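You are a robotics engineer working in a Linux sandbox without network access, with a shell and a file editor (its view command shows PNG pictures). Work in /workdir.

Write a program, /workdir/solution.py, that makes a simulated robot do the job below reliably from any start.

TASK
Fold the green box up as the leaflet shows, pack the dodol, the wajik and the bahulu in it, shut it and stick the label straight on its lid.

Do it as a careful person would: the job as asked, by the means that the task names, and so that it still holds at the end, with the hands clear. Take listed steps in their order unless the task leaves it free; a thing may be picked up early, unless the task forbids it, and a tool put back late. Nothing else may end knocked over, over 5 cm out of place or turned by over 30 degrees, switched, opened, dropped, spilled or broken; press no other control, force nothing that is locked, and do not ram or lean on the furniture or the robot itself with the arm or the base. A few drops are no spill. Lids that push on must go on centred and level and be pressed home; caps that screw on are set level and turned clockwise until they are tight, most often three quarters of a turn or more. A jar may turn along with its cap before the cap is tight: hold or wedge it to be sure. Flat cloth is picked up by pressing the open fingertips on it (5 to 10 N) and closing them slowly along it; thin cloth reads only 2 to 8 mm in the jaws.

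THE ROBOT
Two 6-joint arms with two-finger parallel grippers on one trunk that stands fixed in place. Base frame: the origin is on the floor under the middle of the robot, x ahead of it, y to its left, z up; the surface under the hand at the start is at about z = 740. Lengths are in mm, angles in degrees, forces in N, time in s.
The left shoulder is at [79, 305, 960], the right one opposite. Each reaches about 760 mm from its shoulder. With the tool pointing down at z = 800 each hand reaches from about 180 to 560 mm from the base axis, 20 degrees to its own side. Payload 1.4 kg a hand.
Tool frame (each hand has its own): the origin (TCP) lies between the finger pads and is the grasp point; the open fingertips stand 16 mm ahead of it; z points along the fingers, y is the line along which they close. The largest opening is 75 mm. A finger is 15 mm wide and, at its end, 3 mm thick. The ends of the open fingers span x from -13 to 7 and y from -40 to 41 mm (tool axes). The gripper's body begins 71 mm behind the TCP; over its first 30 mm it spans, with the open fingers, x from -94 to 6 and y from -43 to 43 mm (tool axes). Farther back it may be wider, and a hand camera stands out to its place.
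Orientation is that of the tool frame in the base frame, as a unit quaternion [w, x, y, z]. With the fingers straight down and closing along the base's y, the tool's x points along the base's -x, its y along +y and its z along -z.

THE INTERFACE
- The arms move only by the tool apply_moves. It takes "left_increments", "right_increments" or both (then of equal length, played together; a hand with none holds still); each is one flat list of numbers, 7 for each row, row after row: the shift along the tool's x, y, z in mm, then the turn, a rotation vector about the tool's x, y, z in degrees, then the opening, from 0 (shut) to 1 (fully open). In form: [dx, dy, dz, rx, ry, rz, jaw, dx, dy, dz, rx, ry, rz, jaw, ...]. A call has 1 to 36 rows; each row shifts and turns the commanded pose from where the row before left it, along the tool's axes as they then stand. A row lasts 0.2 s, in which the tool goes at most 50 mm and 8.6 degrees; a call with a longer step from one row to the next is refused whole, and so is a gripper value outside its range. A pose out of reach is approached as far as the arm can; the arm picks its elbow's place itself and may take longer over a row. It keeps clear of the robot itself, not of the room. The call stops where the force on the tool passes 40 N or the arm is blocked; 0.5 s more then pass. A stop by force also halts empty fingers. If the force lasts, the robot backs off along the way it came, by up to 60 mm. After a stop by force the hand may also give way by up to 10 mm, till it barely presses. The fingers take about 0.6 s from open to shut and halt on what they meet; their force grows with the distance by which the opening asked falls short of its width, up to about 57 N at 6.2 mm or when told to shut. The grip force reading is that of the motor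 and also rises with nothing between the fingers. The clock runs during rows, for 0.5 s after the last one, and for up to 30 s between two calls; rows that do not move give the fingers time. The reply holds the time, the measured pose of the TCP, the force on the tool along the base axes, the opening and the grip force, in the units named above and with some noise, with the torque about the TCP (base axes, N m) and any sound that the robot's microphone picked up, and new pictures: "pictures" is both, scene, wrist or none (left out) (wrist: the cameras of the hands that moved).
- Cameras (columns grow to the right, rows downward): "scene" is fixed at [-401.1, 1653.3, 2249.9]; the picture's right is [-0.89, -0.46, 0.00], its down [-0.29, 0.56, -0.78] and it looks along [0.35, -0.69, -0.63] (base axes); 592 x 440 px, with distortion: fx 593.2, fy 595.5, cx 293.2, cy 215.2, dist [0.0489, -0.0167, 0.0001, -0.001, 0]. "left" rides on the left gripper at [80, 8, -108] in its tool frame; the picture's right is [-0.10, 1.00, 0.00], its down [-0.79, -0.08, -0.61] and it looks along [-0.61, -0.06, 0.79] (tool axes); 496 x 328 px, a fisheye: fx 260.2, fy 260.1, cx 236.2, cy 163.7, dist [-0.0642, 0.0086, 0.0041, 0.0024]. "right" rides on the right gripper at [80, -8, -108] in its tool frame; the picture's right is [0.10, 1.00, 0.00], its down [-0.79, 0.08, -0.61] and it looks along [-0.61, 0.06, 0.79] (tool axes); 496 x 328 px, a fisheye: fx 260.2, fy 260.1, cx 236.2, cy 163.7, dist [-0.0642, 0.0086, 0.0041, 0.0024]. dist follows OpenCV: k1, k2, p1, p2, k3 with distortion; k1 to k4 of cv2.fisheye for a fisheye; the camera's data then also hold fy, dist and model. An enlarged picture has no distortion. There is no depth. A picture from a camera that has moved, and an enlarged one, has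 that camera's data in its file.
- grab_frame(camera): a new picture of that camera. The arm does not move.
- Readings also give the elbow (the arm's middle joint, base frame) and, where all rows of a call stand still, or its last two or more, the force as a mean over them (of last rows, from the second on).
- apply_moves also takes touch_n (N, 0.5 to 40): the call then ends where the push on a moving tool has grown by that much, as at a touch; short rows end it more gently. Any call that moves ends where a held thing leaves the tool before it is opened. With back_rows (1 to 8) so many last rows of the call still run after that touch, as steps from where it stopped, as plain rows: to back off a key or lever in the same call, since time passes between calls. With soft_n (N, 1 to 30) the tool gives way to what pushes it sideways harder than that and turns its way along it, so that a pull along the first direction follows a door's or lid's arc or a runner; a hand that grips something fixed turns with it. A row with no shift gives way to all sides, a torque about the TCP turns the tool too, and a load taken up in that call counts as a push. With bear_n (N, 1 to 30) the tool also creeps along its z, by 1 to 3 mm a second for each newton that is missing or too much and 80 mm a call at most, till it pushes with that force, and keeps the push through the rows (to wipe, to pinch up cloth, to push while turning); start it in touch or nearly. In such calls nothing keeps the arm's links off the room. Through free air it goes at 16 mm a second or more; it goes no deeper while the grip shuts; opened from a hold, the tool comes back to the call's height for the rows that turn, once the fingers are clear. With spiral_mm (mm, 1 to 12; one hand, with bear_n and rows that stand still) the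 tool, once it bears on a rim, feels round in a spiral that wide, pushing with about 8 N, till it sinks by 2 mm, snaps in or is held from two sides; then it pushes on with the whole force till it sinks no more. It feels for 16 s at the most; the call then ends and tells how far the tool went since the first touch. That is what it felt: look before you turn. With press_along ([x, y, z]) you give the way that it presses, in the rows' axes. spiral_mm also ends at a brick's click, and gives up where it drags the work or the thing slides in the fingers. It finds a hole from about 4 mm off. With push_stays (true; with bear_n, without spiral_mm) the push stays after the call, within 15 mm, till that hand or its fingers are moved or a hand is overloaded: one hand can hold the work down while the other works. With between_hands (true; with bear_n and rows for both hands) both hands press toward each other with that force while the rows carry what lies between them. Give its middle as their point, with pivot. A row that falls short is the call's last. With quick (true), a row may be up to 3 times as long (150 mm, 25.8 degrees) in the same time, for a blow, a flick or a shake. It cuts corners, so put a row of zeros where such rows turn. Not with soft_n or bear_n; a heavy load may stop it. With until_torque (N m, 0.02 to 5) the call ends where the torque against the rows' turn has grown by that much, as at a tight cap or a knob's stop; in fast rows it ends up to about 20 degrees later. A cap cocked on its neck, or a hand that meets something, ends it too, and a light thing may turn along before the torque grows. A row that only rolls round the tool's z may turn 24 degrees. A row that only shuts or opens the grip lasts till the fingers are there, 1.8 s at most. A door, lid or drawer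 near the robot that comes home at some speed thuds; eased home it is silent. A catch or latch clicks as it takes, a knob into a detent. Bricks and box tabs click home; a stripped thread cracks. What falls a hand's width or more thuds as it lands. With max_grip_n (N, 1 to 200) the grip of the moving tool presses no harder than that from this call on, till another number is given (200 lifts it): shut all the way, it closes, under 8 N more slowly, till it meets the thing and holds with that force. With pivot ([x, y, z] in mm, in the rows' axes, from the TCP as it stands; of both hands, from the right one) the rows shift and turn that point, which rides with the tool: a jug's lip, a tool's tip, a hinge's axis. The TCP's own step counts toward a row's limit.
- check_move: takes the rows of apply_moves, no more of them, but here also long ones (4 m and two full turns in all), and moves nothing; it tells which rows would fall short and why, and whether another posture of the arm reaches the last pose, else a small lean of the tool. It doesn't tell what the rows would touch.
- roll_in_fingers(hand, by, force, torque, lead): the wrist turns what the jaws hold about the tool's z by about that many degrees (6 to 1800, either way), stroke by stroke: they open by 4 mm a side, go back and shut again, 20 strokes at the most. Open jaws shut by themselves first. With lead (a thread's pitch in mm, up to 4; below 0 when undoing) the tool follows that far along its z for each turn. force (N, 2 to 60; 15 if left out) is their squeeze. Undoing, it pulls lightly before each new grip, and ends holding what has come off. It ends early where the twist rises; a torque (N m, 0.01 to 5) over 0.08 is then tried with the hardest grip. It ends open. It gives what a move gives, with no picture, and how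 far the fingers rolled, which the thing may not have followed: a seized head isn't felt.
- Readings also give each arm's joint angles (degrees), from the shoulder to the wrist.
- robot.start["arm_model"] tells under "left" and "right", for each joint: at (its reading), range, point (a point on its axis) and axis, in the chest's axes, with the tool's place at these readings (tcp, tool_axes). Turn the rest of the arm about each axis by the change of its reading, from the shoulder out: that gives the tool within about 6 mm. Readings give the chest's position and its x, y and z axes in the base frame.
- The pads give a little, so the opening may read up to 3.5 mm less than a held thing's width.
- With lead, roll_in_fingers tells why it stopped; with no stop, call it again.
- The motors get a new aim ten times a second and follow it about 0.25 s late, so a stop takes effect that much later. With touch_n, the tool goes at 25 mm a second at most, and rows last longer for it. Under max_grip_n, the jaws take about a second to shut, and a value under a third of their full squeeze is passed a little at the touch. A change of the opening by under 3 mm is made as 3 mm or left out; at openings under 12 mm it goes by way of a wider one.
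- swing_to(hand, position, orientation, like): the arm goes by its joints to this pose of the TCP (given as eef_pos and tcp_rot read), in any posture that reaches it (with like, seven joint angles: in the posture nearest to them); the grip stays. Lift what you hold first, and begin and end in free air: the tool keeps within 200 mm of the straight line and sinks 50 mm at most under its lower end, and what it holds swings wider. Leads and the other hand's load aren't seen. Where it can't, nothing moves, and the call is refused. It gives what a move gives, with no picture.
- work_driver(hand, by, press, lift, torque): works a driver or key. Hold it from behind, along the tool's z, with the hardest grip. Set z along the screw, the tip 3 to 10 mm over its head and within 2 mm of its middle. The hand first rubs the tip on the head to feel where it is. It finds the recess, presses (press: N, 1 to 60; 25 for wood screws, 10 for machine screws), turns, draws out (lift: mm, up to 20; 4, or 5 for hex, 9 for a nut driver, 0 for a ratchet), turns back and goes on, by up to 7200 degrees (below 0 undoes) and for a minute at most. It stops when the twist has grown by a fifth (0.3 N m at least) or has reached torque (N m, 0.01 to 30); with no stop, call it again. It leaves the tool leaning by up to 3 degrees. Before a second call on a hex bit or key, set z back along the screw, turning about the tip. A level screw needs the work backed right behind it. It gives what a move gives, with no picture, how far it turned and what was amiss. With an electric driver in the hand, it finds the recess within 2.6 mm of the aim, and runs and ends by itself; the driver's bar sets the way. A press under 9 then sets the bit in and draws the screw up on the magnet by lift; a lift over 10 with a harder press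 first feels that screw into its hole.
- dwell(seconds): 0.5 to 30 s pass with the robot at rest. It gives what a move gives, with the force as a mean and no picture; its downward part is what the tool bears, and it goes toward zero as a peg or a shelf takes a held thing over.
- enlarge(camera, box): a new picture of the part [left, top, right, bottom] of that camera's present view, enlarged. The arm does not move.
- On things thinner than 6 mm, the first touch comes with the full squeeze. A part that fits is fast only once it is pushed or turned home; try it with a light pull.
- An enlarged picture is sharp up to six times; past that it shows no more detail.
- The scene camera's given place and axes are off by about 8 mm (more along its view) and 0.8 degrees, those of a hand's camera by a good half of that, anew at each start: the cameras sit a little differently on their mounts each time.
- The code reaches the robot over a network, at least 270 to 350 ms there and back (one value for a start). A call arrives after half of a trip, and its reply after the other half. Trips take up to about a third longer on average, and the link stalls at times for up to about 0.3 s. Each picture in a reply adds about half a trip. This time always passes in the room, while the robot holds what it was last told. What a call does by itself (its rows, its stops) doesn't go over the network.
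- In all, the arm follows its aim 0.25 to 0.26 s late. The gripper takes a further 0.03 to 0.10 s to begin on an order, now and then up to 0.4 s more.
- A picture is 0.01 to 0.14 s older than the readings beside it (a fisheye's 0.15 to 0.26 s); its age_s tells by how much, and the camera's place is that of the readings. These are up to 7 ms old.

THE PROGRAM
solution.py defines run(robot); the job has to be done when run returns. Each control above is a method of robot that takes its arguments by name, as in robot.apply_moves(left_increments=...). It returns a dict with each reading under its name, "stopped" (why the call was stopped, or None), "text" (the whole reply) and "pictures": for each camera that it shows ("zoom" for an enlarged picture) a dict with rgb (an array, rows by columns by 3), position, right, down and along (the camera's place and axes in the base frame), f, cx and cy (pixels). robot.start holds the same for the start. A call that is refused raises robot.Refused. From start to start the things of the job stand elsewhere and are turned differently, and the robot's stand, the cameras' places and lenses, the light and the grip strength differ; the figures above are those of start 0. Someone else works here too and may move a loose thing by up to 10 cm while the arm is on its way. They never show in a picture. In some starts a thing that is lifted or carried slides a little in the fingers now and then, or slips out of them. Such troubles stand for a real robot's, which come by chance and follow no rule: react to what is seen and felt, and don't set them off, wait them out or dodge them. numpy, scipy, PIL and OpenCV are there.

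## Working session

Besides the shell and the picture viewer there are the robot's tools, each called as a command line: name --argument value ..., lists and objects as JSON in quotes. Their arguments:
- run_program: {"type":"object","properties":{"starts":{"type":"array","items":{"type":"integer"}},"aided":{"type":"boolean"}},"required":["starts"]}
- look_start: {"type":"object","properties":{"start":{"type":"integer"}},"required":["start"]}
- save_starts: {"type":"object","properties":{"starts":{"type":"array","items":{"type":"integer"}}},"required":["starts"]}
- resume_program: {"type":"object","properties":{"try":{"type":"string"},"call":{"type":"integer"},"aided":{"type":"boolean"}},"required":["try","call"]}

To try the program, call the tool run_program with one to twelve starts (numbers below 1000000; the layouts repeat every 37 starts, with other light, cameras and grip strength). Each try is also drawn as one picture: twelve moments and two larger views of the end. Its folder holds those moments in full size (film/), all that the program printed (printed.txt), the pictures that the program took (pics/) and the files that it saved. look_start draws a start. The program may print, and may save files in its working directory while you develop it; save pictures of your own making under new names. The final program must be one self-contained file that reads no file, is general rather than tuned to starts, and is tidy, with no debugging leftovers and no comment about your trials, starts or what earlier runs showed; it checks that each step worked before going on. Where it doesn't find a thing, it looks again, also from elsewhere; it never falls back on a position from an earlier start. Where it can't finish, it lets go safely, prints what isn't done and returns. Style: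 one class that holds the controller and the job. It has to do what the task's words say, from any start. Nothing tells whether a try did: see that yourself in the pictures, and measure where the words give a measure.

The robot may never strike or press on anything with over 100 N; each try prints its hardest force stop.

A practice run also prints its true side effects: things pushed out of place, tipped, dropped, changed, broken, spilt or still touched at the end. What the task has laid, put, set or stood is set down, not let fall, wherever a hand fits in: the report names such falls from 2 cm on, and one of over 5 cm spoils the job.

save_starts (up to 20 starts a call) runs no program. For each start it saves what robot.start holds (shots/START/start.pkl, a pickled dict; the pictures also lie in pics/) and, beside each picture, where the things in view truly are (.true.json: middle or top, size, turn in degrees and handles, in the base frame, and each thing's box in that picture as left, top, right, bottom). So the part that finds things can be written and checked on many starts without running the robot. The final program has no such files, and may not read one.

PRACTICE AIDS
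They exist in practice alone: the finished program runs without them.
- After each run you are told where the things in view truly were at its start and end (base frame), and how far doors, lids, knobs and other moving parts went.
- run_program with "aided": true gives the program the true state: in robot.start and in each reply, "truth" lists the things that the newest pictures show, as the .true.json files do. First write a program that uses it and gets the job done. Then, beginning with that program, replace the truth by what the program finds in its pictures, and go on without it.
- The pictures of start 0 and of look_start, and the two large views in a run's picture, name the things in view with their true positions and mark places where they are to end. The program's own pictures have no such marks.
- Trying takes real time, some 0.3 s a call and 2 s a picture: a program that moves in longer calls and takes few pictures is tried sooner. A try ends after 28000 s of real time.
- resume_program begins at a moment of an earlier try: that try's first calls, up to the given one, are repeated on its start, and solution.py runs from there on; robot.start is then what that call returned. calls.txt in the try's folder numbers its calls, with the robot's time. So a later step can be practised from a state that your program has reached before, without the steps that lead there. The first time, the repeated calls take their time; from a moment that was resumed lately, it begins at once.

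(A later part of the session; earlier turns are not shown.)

```bash
cd /workdir; sed -n 286,432p src/50_pack.py; cat runs/048_start172/printed.txt | cut -c1-140; echo; cat runs/048_start173/printed.txt | cut -c1-140
```

```text
        ways, _, costs = self.pinch_ways("tuck", (10, -10, 35, -35, 58, -58), (0, 14, -14, 28, -28, 42, -42, 55, -55), self.angles["tuck"], 38, True)
        step.holders, step.hold = self.step("hold", None, costs, ("tuck",), above=ways[:1], on=[dict(ways[1], angles={name: 125})]), 1.0
        return step

    def tuck_step(self, peak):
        """A hand pinches the tuck and turns it over, pressing the box to the table through the lid.

        A lid that leans would slide the box under that press, so it gets less of it and is let bow instead.
        """
        rests = {name: self.angles[name] for name in ("lid", "tuck")}
        start, lid = max(rests["tuck"], 0), rests["lid"]
        bow, press = (np.interp(lid, (0, 10), ends) for ends in ((4, 9), (PINCH_PRESS, 0.6)))
        peak = min(peak, peak + 14 - lid - bow)
        ways, grip, costs = self.pinch_ways("tuck", (0, 30, -30, 52, -52, 66, -66), (0, 20, -20, 38, -38, 48, -48, 56, -56, 64, -64, 72, -72, 80, -80), start, 26)
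        rest = self.set_by(start, peak, TUCK_TIME)

        def at(a, share):
            return self.linked("tuck", grip, {"lid": lid + bow * share, "tuck": a}, rests, press)

        step = self.step("fold the tuck", self.fold, costs, ("tuck", "lid"), above=ways[:1], pinch=ways[1:],
                         over=[at(start + (peak - start) * t, t ** 0.5) for t in np.linspace(0, 1, 9)[1:]],
                         back=[at(peak + (rest + 8 - peak) * t, 1 - t / 2) for t in (0.33, 0.67, 1)],
                         leave=self.letting_go("tuck", grip, {"lid": lid + bow / 2, "tuck": rest + 8}))
        step.seconds, step.after, step.disturbs = TUCK_TIME, {"tuck": rest}, ["lid"]
        return step

    def shut_step(self, heel, bent=140):
        """The front finger pushes the tuck down till the jaws hold tuck and lid as a wedge. The hand swings the wedge over
        till the tuck's end is behind the front wall and lets the tuck go, and the rear finger pushes the lid home.

        The hand pushes downward all the while, since a push along the lid's way would slide the box.
        """
        spot, flip, lean = choices((0, 24, -24, 48, -48), (1, -1), (0, 14, -14, 28, -28))
        x, costs = X * flip[:, None], abs(lean) / 4 + abs(spot) / 8
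        upright = aimed(-Z * cos(lean[:, None]) + x * sin(lean[:, None]), x)
        start, rest, corner = self.angles["lid"], self.angles["tuck"], self.panels["tuck"].hinge * Y
        first, second = (np.interp(start, (0, 10, 40), (more, more + 10, 44)) for more in (14, 22))
        caught = max(rest + 12, 100)

        def at(angles, tilt, point, finger, jaw, force, **more):
            tip = np.c_[-6.3 * np.sign(lean), finger * np.sign(upright[:, 1, 1]) * jaw / 2, 0 * lean]
            return to(placed(spin(X, tilt) @ upright, point + X * spot[:, None], tip), jaw=jaw, at=tip, force=force, angles=angles, **more)

        def on_tuck(lid, tuck, clear=0, up=0, press=1.0, **more):
            angles = {"lid": lid, "tuck": tuck}
            frames = self.folded(angles)
            front, rear, normal = carry(frames["tuck"], corner + 41 * Y), carry(frames["lid"], corner - heel * Y), frames["lid"][:3, 2]
            tilt = np.clip(np.degrees(np.arctan2(*(rear - front)[:0:-1])), max(lid - 42, -14), 36)
            jaw = (rear - front) @ normal / (spin(X, tilt) @ Y @ normal) + clear
            down = max(self.moment("lid", lid) / WEDGE_LEVER, np.interp(start, (0, 10), (WEDGE_PRESS, 0)))
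            push = frames["tuck"][:3, 2] * self.moment("tuck", tuck) / 41 if clear else -Z * press * down
            return at(angles, tilt, front + up * Z, -1, min(jaw, OPEN), push, **more)

        def on_lid(lid, press, tilt=0, jaw=OPEN, up=0, **more):
            point = carry(self.folded({"lid": lid})["lid"], corner - heel * Y)
            return at({"lid": lid, "tuck": 90 + (90 - lid) * 0.7}, tilt, point + up * Z, 1, jaw, -Z * press, **more)

        def home(press):
            stages = (73, 1.5, 27, 38), (75, 2, 14, 46), (78, 3, 3, 55), (82, 4, 0, 64), (88, 5, 0, OPEN), (90, 5, 0, OPEN)
            return [on_lid(lid, press * self.moment("lid", lid) / (104 - heel) + more, tilt, jaw, rows=3) for lid, more, tilt, jaw in stages]

        above = on_tuck(start, rest, OPEN, 55)
        step = self.step(
            "shut the lid", self.shut, costs, ("lid", "tuck"), above=[above], near=[on_tuck(start, rest, OPEN, 12)],
            over=[on_tuck(start + (first - start) * t ** 0.6, rest + (caught - rest) * t, 12 - 9 * t, rows=2) for t in (0, 0.25, 0.5, 0.75, 1)],
            wedge=[on_tuck(first + (second - first) * t, caught + (bent - caught) * t, press=t, rows=2) for t in (0.25, 0.5, 0.75, 1)],
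            down=[on_tuck(lid, bent, rows=2) for lid in np.linspace(second, 72, 9)[1:]],
            home=home(1), press=[on_lid(90, LID_PRESS, rows=4)], leave=[on_lid(90, 0, rows=4), on_lid(90, 0, up=70)],
            away=[dict(above, angles={"lid": 45})])
        step.harder = [([on_tuck(72, bent, press=press, rows=4)], home(press)) for press in (1.4, 1.8)]
        step.back = [on_tuck(lid, bent, press=0, rows=2) for lid in (60, 50, 42)] + [on_tuck(40, 90, 12, rows=5), on_tuck(40, 90, OPEN, 60)]
        step.after, step.disturbs, tuck = {"lid": 90}, ["tuck"], self.set_by(rest, bent, 6)
        step.mishaps = [{"lid": lid, "tuck": tuck if lid < 60 else 90 + (90 - lid) * 0.7} for lid in (15, 30, 42, 54, 66, 78)]
        return step

    def shortfall(self, h):
        """How far above their aim the fingertips have been held up."""
        return self.where(h)[2, 3] - self.arms[h].goal[2, 3]

    def shut(self, job):
        h = job.hand
        self.begin(job)
        for phase in ("near", "over", "wedge", "down"):
            self.play(job, phase, max_grip_n=200)
            if phase != "wedge":
                self.settle(h)
        home = "home"
        for harder, firmer in job.step.harder:
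            if self.shortfall(h) > 4:
                home = firmer
                self.play(job, harder)
                self.wait(CREEP / 2)
        if self.shortfall(h) > 8:
            return self.play(job, job.step.back)
        self.play(job, home)
        if self.shortfall(h) < 3:
            self.angles.update(tuck=90, back=91)
            self.play(job, "press")
            self.wait(CREEP / 2)
        self.play(job, "leave")
        self.play(job, "away")

    def press_step(self, title, points, force):
        """Shut fingertips press straight down on some points of the lid, one after the other, and last near its front edge."""
        turns, tilts = uprights()
        ways, hop = [], 14 + 95 * cos(min(self.angles["lid"], 90))
        for point in *points, LID - 40 * Y:
            above = to(pose(turns, point + hop * Z), force=0 * Z, rows=3)
            ways += [above, to(pose(turns, point), force=-2 * Z, rows=2), to(force=-force * Z, rows=2), to(rows=2), dict(above)]
        step = self.step(title, self.press, tilts / 3, tuple(self.panels), above=[to(pose(turns, points[0] + 70 * Z), jaw=OPEN)],
                         near=[to(jaw=0, rows=3), to(pose(turns, points[0] + (hop + 1) * Z))], press=ways[:-1],
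                         leave=[ways[-1], to(pose(turns, LID - 40 * Y + 70 * Z))])
        step.after, step.mishaps = {"lid": 90, "tuck": 90}, [{"lid": 78, "tuck": 100}, {"lid": 54, "tuck": 45}]
        return step

    def press(self, job):
        """Presses on the lid, and feels whether it lies down on the walls."""
        self.begin(job)
        self.play(job, "near", max_grip_n=200)
        self.settle(job.hand)
        self.play(job, "press")
        self.lid_home = self.shortfall(job.hand) < 5
        self.play(job, "leave")

    def shut_lid(self):
        """One try at shutting the lid, at a place where it can then be labelled. Tells whether it was shut already."""
        a, steps = self.angles, []
        self.lid_home &= a["lid"] > 70
        if self.lid_home:
            a.update(lid=90, tuck=90)
            return True
        if a["lid"] < 30:
            steps = [(abs(yaw) / 10, self.wing_step(side + " wing", yaw)) for side in HANDS if a[side + " wing"] < 82 for yaw in (0, 18, -18)]
            steps = steps or [(rank, self.tuck_step(peak)) for rank, peak in ((0, 102), (1, 95)) if a["tuck"] < 44]
        if a["lid"] > 64:
            steps = [(0, self.press_step("press the lid home", [LID - 40 * Y + x * X for x in (0, 50, -50)], 15))]
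        if not steps:
            peels = self.peels()
            lay = self.lay_step(dict.fromkeys(peels, 0))
            steps = [(abs(heel - 46), self.shut_step(heel)) for heel in (46, 50, 42)]
            for _, step in steps:
                step.needs = [lay] if peels and self.slack < 12 else []
        self.advance(steps)
        return False

    # ---------------------------------------------------------------- labelling

trying again: the flap is not in the fingers
trying again: the flap is not in the fingers
trying again: the flap is not in the fingers
trying again: no step can be done with the box where it is
trying again: no step can be done with the box where it is
trying again: no step can be done with the box where it is
trying again: no step can be done with the box where it is
trying again: no step can be done with the box where it is
trying again: no step can be done with the box where it is
trying again: no step can be done with the box where it is
trying again: no step can be done with the box where it is
trying again: the arm stopped: stopped in row 21 (right hand): the arm was blocked (forearm on the other arm); the commanded pose is now the
trying again: no step can be done with the box where it is
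trying again: the box is not as it was
trying again: the box is not as it was
trying again: no step can be done with the box where it is
trying again: no step can be done with the box where it is
trying again: no step can be done with the box where it is
trying again: no step can be done with the box where it is
trying again: no step can be done with the box where it is
trying again: no step can be done with the box where it is
trying again: no step can be done with the box where it is
trying again: no step can be done with the box where it is
trying again: no step can be done with the box where it is
trying again: no step can be done with the box where it is
not done: the lid is not shut

trying again: the box is not as it was
trying again: no step can be done with the box where it is
trying again: the arm stopped: stopped in row 25 (right hand): the force on the tool passed its limit at 40 N (the readings are from after t
trying again: the arm stopped: stopped in row 24 (right hand): the force on the tool passed its limit at 40 N (the readings are from after t
trying again: the box is not as it was
trying again: the arm stopped: stopped in row 8 (right hand): the force on the tool passed its limit at 40 N (the readings are from after th
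trying again: the arm stopped: stopped in row 24 (right hand): the force on the tool passed its limit at 40 N (the readings are from after t
not done: the lid is not shut
```

```bash
cd /workdir; sed -i 's/^PATIENCE = 3000/PATIENCE = 4500/' src/01_const.py; for i in $(seq 1 56); do pgrep -f dry.py >/dev/null || break; sleep 5; done; cat v/dry.txt | cut -c1-600
```

```text
18 [440. -18. -63.] edge 284 | 87 steps 7 slides 1416s cpu 107 |  Lf Ff Lli >415,13,-69 Lri >431,-25,-30 Lt liftlid >440,-32,-19 Pb Plbe Plfe >438,52,-60 Prbe Prfe Fri raiseright >415,24,-69 rollright Fli raiseleft !open ... >442,27,-73 raiseleft !open ... >455,24,-76 raiseleft !open ... raiseleft ... not done: the box is not folded
16 [541.  69. 121.] edge 290 | 87 steps 7 slides 1527s cpu 128 |  Lt Lri >446,56,105 Lf Ff Ff >449,17,51 Lli >458,-3,-10 liftlid Pb Plbe >447,32,-60 Plfe >440,45,-64 Prbe Prfe Fli raiseleft rollleft Fri raiseright !open ... >440,40,-76 raiseright !open ... >464,48,-68 raiseright !open ... raiseright ... not done: the box is not folded
3 [425. -61.  50.] edge 285 | 87 steps 6 slides 1472s cpu 113 |  Lli Lf Ff Lt >433,10,129 Lri >417,70,-159 liftlid >447,71,-166 Pb Prbe Prfe >424,56,-118 Plbe Plfe raiseleft rollleft Fri raiseright !open ... >457,70,-112 raiseright !open ... >448,55,-101 raiseright !open ... raiseright ... not done: the box is not folded
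15 [514.  98. 135.] edge 280 | 87 steps 7 slides 1586s cpu 113 |  Lri Lt Lf Ff >468,-9,48 Lli >449,33,-7 liftlid Pb Plbe Plfe >405,19,-51 Prbe Prfe Fri raiseright >411,42,-68 rollright >435,51,-74 Fli raiseleft !open ... >444,55,-65 raiseleft !open ... >446,67,-59 raiseleft !open ... raiseleft ... not done: the box is not folded
```

```bash
cd /workdir; pkill -f "xargs -P2"; pkill -f dry.py; sed -n 186,198p src/40_fold.py; grep -n "doubt_wall" src/*.py src_048/*.py; grep -n "def width" dry.py
python3 - <<'E'
s=open('/workdir/dry.py').read()
s=s.replace("    def adjust(s): pass\n","    def adjust(s): pass\n    def doubt_wall(s,*a): pass\n",1)
open('/workdir/dry.py','w').write(s)
E
(T=270 ./dr.sh "[18,16,3,15]" - - > /tmp/dry_new.txt 2>&1 &) ; sleep 1; for i in $(seq 1 40); do [ $(wc -l < v/dry.txt) -ge 2 ] && break; sleep 5; done; cut -c1-700 v/dry.txt
```

```text
    def steadied(self, step, side):
        """Has the other hand hold the box by the far side wall during a step, if that wall stands."""
        if self.flap_angle(OTHER[side] + " inner") > 165:
            step.holders, step.hold = self.wall_handle(OTHER[side], PINCH_HOLD), PINCH_HOLD
        return step

    def doubt_wall(self, step, side):
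        """Breaks a step off because a finished side wall no longer feels double, and has that wall looked at instead."""
        self.unsure.update(dict.fromkeys(self.side_wall(side), 7.0))
        step.after, *step.mishaps = ({side + " outer": a, side + " top": 40, side + " inner": 70} for a in (18, 50))
        raise Snag("a side wall has come open")

    def side_wall(self, side):
src/30_plan.py:179:                self.doubt_wall(job.step, side)
src/40_fold.py:192:    def doubt_wall(self, step, side):
src_048/30_plan.py:171:                self.doubt_wall(job.step, side)
src_048/40_fold.py:192:    def doubt_wall(self, step, side):
11:    def width(s, h): return 9 if vars(s).get('rolling') and s.arms[h].jaw < 1 and s.arms[h].effort[2] > -3 else 46 if s.arms[h].load else max(s.arms[h].jaw, 2)
18 [440. -18. -63.] edge 284 | 38 steps 6 slides 1376s cpu 99 |  Lf Ff Lli >415,13,-69 Lri >431,-25,-30 Lt liftlid >440,-32,-19 Pb Plbe Plfe >438,52,-60 Prbe Prfe Fri raiseright >415,24,-69 rollright Fli raiseleft rollleft putdodol putwajik putwajik makeroom putbahulu Pthedodolin Pthewajikin bendlwat18 bendrwat-18 >442,7,-49 Fthet shutlid presslidhome laylabel presslabelon done
16 [541.  69. 121.] edge 290 | 40 steps 7 slides 1430s cpu 116 |  Lt Lri >446,56,105 Lf Ff Ff >449,17,51 Lli >458,-3,-10 liftlid Pb Plbe >447,32,-60 Plfe >440,45,-64 Prbe Prfe Fli raiseleft rollleft Fri raiseright >420,20,-68 rollright putdodol putdodol putwajik makeroom putbahulu Pthedodolin Pthewajikin bendlwat18 bendrwat-18 >435,-6,-39 Fthet shutlid presslidhome laylabel presslabelon done
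```

```bash
cd /workdir; for i in $(seq 1 40); do pgrep -f dry.py >/dev/null || break; sleep 5; done; cut -c1-700 v/dry.txt; T=200 ./dr.sh "[26,13]" - - | cut -c1-700
```

```text
18 [440. -18. -63.] edge 284 | 38 steps 6 slides 1376s cpu 99 |  Lf Ff Lli >415,13,-69 Lri >431,-25,-30 Lt liftlid >440,-32,-19 Pb Plbe Plfe >438,52,-60 Prbe Prfe Fri raiseright >415,24,-69 rollright Fli raiseleft rollleft putdodol putwajik putwajik makeroom putbahulu Pthedodolin Pthewajikin bendlwat18 bendrwat-18 >442,7,-49 Fthet shutlid presslidhome laylabel presslabelon done
16 [541.  69. 121.] edge 290 | 40 steps 7 slides 1430s cpu 116 |  Lt Lri >446,56,105 Lf Ff Ff >449,17,51 Lli >458,-3,-10 liftlid Pb Plbe >447,32,-60 Plfe >440,45,-64 Prbe Prfe Fli raiseleft rollleft Fri raiseright >420,20,-68 rollright putdodol putdodol putwajik makeroom putbahulu Pthedodolin Pthewajikin bendlwat18 bendrwat-18 >435,-6,-39 Fthet shutlid presslidhome laylabel presslabelon done
3 [425. -61.  50.] edge 285 | 37 steps 7 slides 1345s cpu 108 |  Lli Lf Ff Lt >433,10,129 Lri >417,70,-159 liftlid >447,71,-166 Pb Prbe Prfe >424,56,-118 Plbe Plfe raiseleft rollleft Fri raiseright rollright putdodol putwajik makeroom putbahulu Pthedodolin Pthewajikin >437,89,-88 bendlwat0 bendrwat0 >431,86,-119 Fthet >414,73,-136 shutlid presslidhome laylabel presslabelon done
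15 [514.  98. 135.] edge 280 | 39 steps 8 slides 1406s cpu 108 |  Lri Lt Lf Ff >468,-9,48 Lli >449,33,-7 liftlid Pb Plbe Plfe >405,19,-51 Prbe Prfe Fri raiseright >411,42,-68 rollright >435,51,-74 Fli raiseleft rollleft putdodol putwajik makeroom putbahulu Pthedodolin Pthewajikin bendlwat18 >404,75,-81 bendrwat0 >429,112,-124 Fthet >419,58,-135 shutlid presslidhome laylabel presslabelon done
13 [419.  20. 156.] edge 231 | 40 steps 9 slides 1381s cpu 90 |  Lt Lf Ff >350,-64,-124 Lli >336,-91,-104 Lri >369,4,-134 liftlid >455,15,-159 Pb Prbe Prfe >370,-37,-129 Plbe Plfe Fli raiseleft rollleft >361,-55,-86 Fri >377,-78,-79 raiseright rollright putdodol putwajik makeroom putbahulu Pthedodolin Pthewajikin bendlwat18 bendrwat-18 >406,-146,-69 Fthet >361,-87,-62 shutlid presslidhome laylabel presslabelon done
26 [441.  28. -94.] edge 276 | 40 steps 6 slides 1432s cpu 100 |  Lli Lri Lf Ff Pf >421,58,-149 Lt liftlid >451,59,-171 Pb Prbe >458,72,-107 Plbe Plfe Prfe Fli raiseleft rollleft Fri raiseright rollright nudge putdodol putdodol putwajik makeroom putbahulu Pthedodolin Pthewajikin >454,40,-98 bendrwat0 bendlwat-18 >442,87,-118 Fthet >416,41,-130 shutlid presslidhome laylabel presslabelon done
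```

```bash
cd /workdir; ./mk.sh; diff /tmp/final048.py solution.py; grep -n "def in_tray" -A5 solution.py; cp solution.py /tmp/new3.py; (time python3 /tmp/fin.py) 2>&1 | grep -v '  look' | tail -12 | cut -c1-160
```

```text
232c232
< PATIENCE = 3000
---
> PATIENCE = 4500
1262c1262,1265
<         """Notes the sweets that a view shows whole, or in part if they are in the box. Returns their poses."""
---
>         """Notes the sweets that a view shows whole, or in part if they are in the box. Returns their poses.
> 
>         The card's cut edges have a wrapper's hue, so a sweet that is known to lie on the table isn't noted as in the box.
>         """
1280c1283
<             if self.in_tray(place) or (news and name not in self.packed):
---
>             if (name not in self.things) if self.in_tray(place) else (news and name not in self.packed):
1466a1470,1475
>     def backed(self, step, index, place):
>         """Whether there is table under the flat card wherever some variants of a step press on it."""
>         goals, at = (v[index][:, step.forces[:, 2] < -2.5] for v in (step.goals, step.at))
>         points = (place[..., None, :, :] @ goals @ shift(at))[..., :3, 3]
>         return ((points[..., 0] > self.table_edge - 10) | (points[..., 2] > TABLE + 12)).all(1)
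> 
1469a1479
>         index = index[self.backed(step, index, place)]
1532a1543
>             k, v = np.array([k, v])[:, self.backed(step, v, places[k])]
1348:    def in_tray(self, place):
1349-        return self.angles["left outer"] > 60 and (abs(carry(inv(self.box), place[:3, 3])[:2]) < (80, 40)).all()
1350-
1351-    def note(self, name, place, far=999):
1352-        """Keeps a thing's pose, and from how far it was seen. A sweet may be in the box; with no pose it is in the hand."""
1353-        for known in (self.things, self.obstacles, self.packed):
not done: the box is not folded
133.4 {'right inner': 26}
inspected 0 3.6999999999999886

real	0m54.095s
user	0m53.902s
sys	0m0.196s
```

```bash
cd /workdir; cat > /tmp/nt.py <<'E'
import os; os.environ['OPENBLAS_NUM_THREADS']='1'
import sys,pickle,glob; sys.path[:0]=['/workdir','/tmp']
import meas, final048, new3
from meas import *
for f in sorted(glob.glob('/tmp/m_*.pkl'))[:8]:
    v,fit,white=pickle.load(open(f,'rb')); out=[]
    for mod in (final048,new3):
        for on_table in (False,True):
            p=packer(); p.__class__=mod.Packer; p.arms['left'].white=white; p.angles.update(fit.angles)
            b=p.eye(v)@inv(fit.eye); p.box_places=[np.r_[b[:2,3],heading(b)]]; p.packed={}
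            if on_table:
                for i,n in enumerate(SWEETS): p.note(n,planar(300+100*i,520,0))
            p.notice(v); out.append(sorted(p.packed))
    print(f[5:],'old',out[:2],'new',out[2:])
E
python3 /tmp/nt.py 2>&1 | tail -12
```

```text
m_163_479.pkl old [['dodol'], ['dodol']] new [['dodol'], []]
m_163_508.pkl old [['dodol', 'wajik'], ['dodol', 'wajik']] new [['dodol', 'wajik'], []]
m_163_550.pkl old [['bahulu', 'dodol', 'wajik'], ['bahulu', 'dodol', 'wajik']] new [['bahulu', 'dodol', 'wajik'], []]
m_164_609.pkl old [['dodol'], ['bahulu', 'dodol']] new [['dodol'], ['bahulu']]
m_164_640.pkl old [['dodol'], ['dodol']] new [['dodol'], []]
m_164_725.pkl old [['bahulu', 'dodol'], ['bahulu', 'dodol']] new [['bahulu', 'dodol'], []]
m_165_540.pkl old [['dodol', 'wajik'], ['dodol', 'wajik']] new [['dodol', 'wajik'], []]
m_165_581.pkl old [['bahulu'], ['bahulu', 'dodol', 'wajik']] new [['bahulu'], ['dodol', 'wajik']]
```

```bash
cd /workdir; sed -i 's/planar(300+100\*i,520,0)/planar(300+100*i,1500,0)/; s/\[:8\]:/:/; s/print(f\[5:\],/print(f[5:],b[:2,3].round(),/' /tmp/nt.py; python3 /tmp/nt.py 2>&1 | tail -30 | cut -c1-190; ./st.sh 22 2 3; cmp solution.py /tmp/new3.py
```

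```text
m_163_479.pkl [444.  83.] old [['dodol'], ['dodol']] new [['dodol'], []]
m_163_508.pkl [438.  81.] old [['dodol', 'wajik'], ['dodol', 'wajik']] new [['dodol', 'wajik'], []]
m_163_550.pkl [464.  96.] old [['bahulu', 'dodol', 'wajik'], ['bahulu', 'dodol', 'wajik']] new [['bahulu', 'dodol', 'wajik'], []]
m_164_609.pkl [524. 493.] old [['dodol'], ['dodol']] new [['dodol'], []]
m_164_640.pkl [477. -59.] old [['dodol'], ['dodol']] new [['dodol'], []]
m_164_725.pkl [488. -51.] old [['bahulu', 'dodol'], ['bahulu', 'dodol']] new [['bahulu', 'dodol'], []]
m_165_540.pkl [408. 113.] old [['dodol', 'wajik'], ['dodol', 'wajik']] new [['dodol', 'wajik'], []]
m_165_581.pkl [363. 514.] old [['bahulu'], ['bahulu']] new [['bahulu'], []]
m_165_612.pkl [411. 117.] old [['bahulu'], ['bahulu']] new [['bahulu'], []]
m_167_536.pkl [469.  -1.] old [['dodol'], ['dodol']] new [['dodol'], []]
m_167_578.pkl [454.  10.] old [['dodol', 'wajik'], ['dodol', 'wajik']] new [['dodol', 'wajik'], []]
m_167_621.pkl [474.  14.] old [['bahulu', 'dodol'], ['bahulu', 'dodol']] new [['bahulu', 'dodol'], []]
m_168_750.pkl [434. -74.] old [['dodol'], ['dodol']] new [['dodol'], []]
m_168_779.pkl [436. -74.] old [['dodol'], ['dodol']] new [['dodol'], []]
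m_168_823.pkl [439. -75.] old [['bahulu', 'dodol', 'wajik'], ['bahulu', 'dodol', 'wajik']] new [['bahulu', 'dodol', 'wajik'], []]
m_169_584.pkl [439.  41.] old [['dodol', 'wajik'], ['dodol', 'wajik']] new [['dodol', 'wajik'], []]
m_169_626.pkl [332. 434.] old [['bahulu'], ['bahulu']] new [['bahulu'], []]
m_169_657.pkl [442.  48.] old [['bahulu', 'dodol', 'wajik'], ['bahulu', 'dodol', 'wajik']] new [['bahulu', 'dodol', 'wajik'], []]
m_170_555.pkl [405. -97.] old [['dodol'], ['dodol']] new [['dodol'], []]
m_170_636.pkl [404. -97.] old [['dodol', 'wajik'], ['dodol', 'wajik']] new [['dodol', 'wajik'], []]
m_170_679.pkl [409. -93.] old [['bahulu', 'dodol'], ['bahulu', 'dodol']] new [['bahulu', 'dodol'], []]
m_171_568.pkl [482.   4.] old [['dodol'], ['dodol']] new [['dodol'], []]
m_171_599.pkl [463. -12.] old [['dodol', 'wajik'], ['dodol', 'wajik']] new [['dodol', 'wajik'], []]
m_171_639.pkl [487.   1.] old [['bahulu', 'dodol', 'wajik'], ['bahulu', 'dodol', 'wajik']] new [['bahulu', 'dodol', 'wajik'], []]
m_172_829.pkl [396. -17.] old [[], []] new [[], []]
m_172_861.pkl [397.  -7.] old [['dodol', 'wajik'], ['dodol', 'wajik']] new [['dodol', 'wajik'], []]
m_172_903.pkl [397.  -3.] old [['bahulu', 'dodol', 'wajik'], ['bahulu', 'dodol', 'wajik']] new [['bahulu', 'dodol', 'wajik'], []]
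m_173_526.pkl [ 448. -101.] old [['dodol'], ['dodol']] new [['dodol'], []]
m_173_557.pkl [450. -95.] old [['dodol', 'wajik'], ['dodol', 'wajik']] new [['dodol', 'wajik'], []]
m_173_600.pkl [453. -98.] old [['bahulu', 'dodol'], ['bahulu', 'dodol']] new [['bahulu', 'dodol'], []]
steps 3 fold
END Over()
[63] end t=151.6 B366,-57,741,-93,0 liw=27.1 riw=26.4
Traceback (most recent call last):
  File "/workdir/sim/go.py", line 21, in <module>
    r.film = True; r.log = prog.OUT
                           ^^^^^^^^
AttributeError: module 'prog' has no attribute 'OUT'
```

```bash
cd /workdir; ./mk.sh; cmp solution.py /tmp/new3.py && echo same; python3 -m pyflakes solution.py; wc -l solution.py; grep -n "^class \|^def run\|^import\|^from" solution.py; echo ---; grep -n -i "open(\|pickle\|truth\|imwrite\|STEPS =\|\btrial\|start [0-9]\|debug\|TODO" solution.py | head; echo ---; grep -n "print(" solution.py; tail -5 solution.py
```

```text
same
2917 solution.py
6:import re
7:from contextlib import suppress
8:from copy import copy
9:from types import SimpleNamespace
11:import cv2
12:import numpy as np
13:from scipy.ndimage import map_coordinates
14:from scipy.sparse import coo_matrix
15:from scipy.sparse.csgraph import dijkstra
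16:from scipy.spatial import cKDTree
17:from scipy.spatial.transform import Rotation
235:class Snag(Exception):
283:class Packer:
2916:def run(robot):
---
511:        steps = six(inv(poses[:-1]) @ poses[1:])
539:                steps = {h: six(shift(0, 0, TIP) @ inv(paths[h][-1]) @ aims[h][0][done] @ shift(0, 0, -TIP)) for h in aims}
688:        steps = six(inv(poses[:-1]) @ poses[1:])
1412:            steps = norm(cv2.blur(rgb[:, 3:] - rgb[:, :-3], (1, 3)))
2200:        a, steps = self.angles, []
2203:            steps = [step for name in ("left inner", "right inner", "tuck") for step in self.flap_steps(name, 13)]
2207:                steps = [(0, self.lift_step, 56, 120, 116), (1, self.lift_step, 56, 113, 104), (3, self.lift_step, 64, 113, 104)]
2209:                steps = [(0, self.back_step, 104), (3, self.back_step, 117)]
2211:                steps = self.flap_steps("front", 76, 142, WALL_TIME)
2215:        steps = steps or [(rank, self.push_step, names[0], peak, 10) for names in ears if names
---
1636:        print("trying again:", snag)
2906:            print("done")
2908:            print("not done:", snag)
                self.park(h)


def run(robot):
    Packer(robot).work()
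python3.13: No module named pyflakes
```

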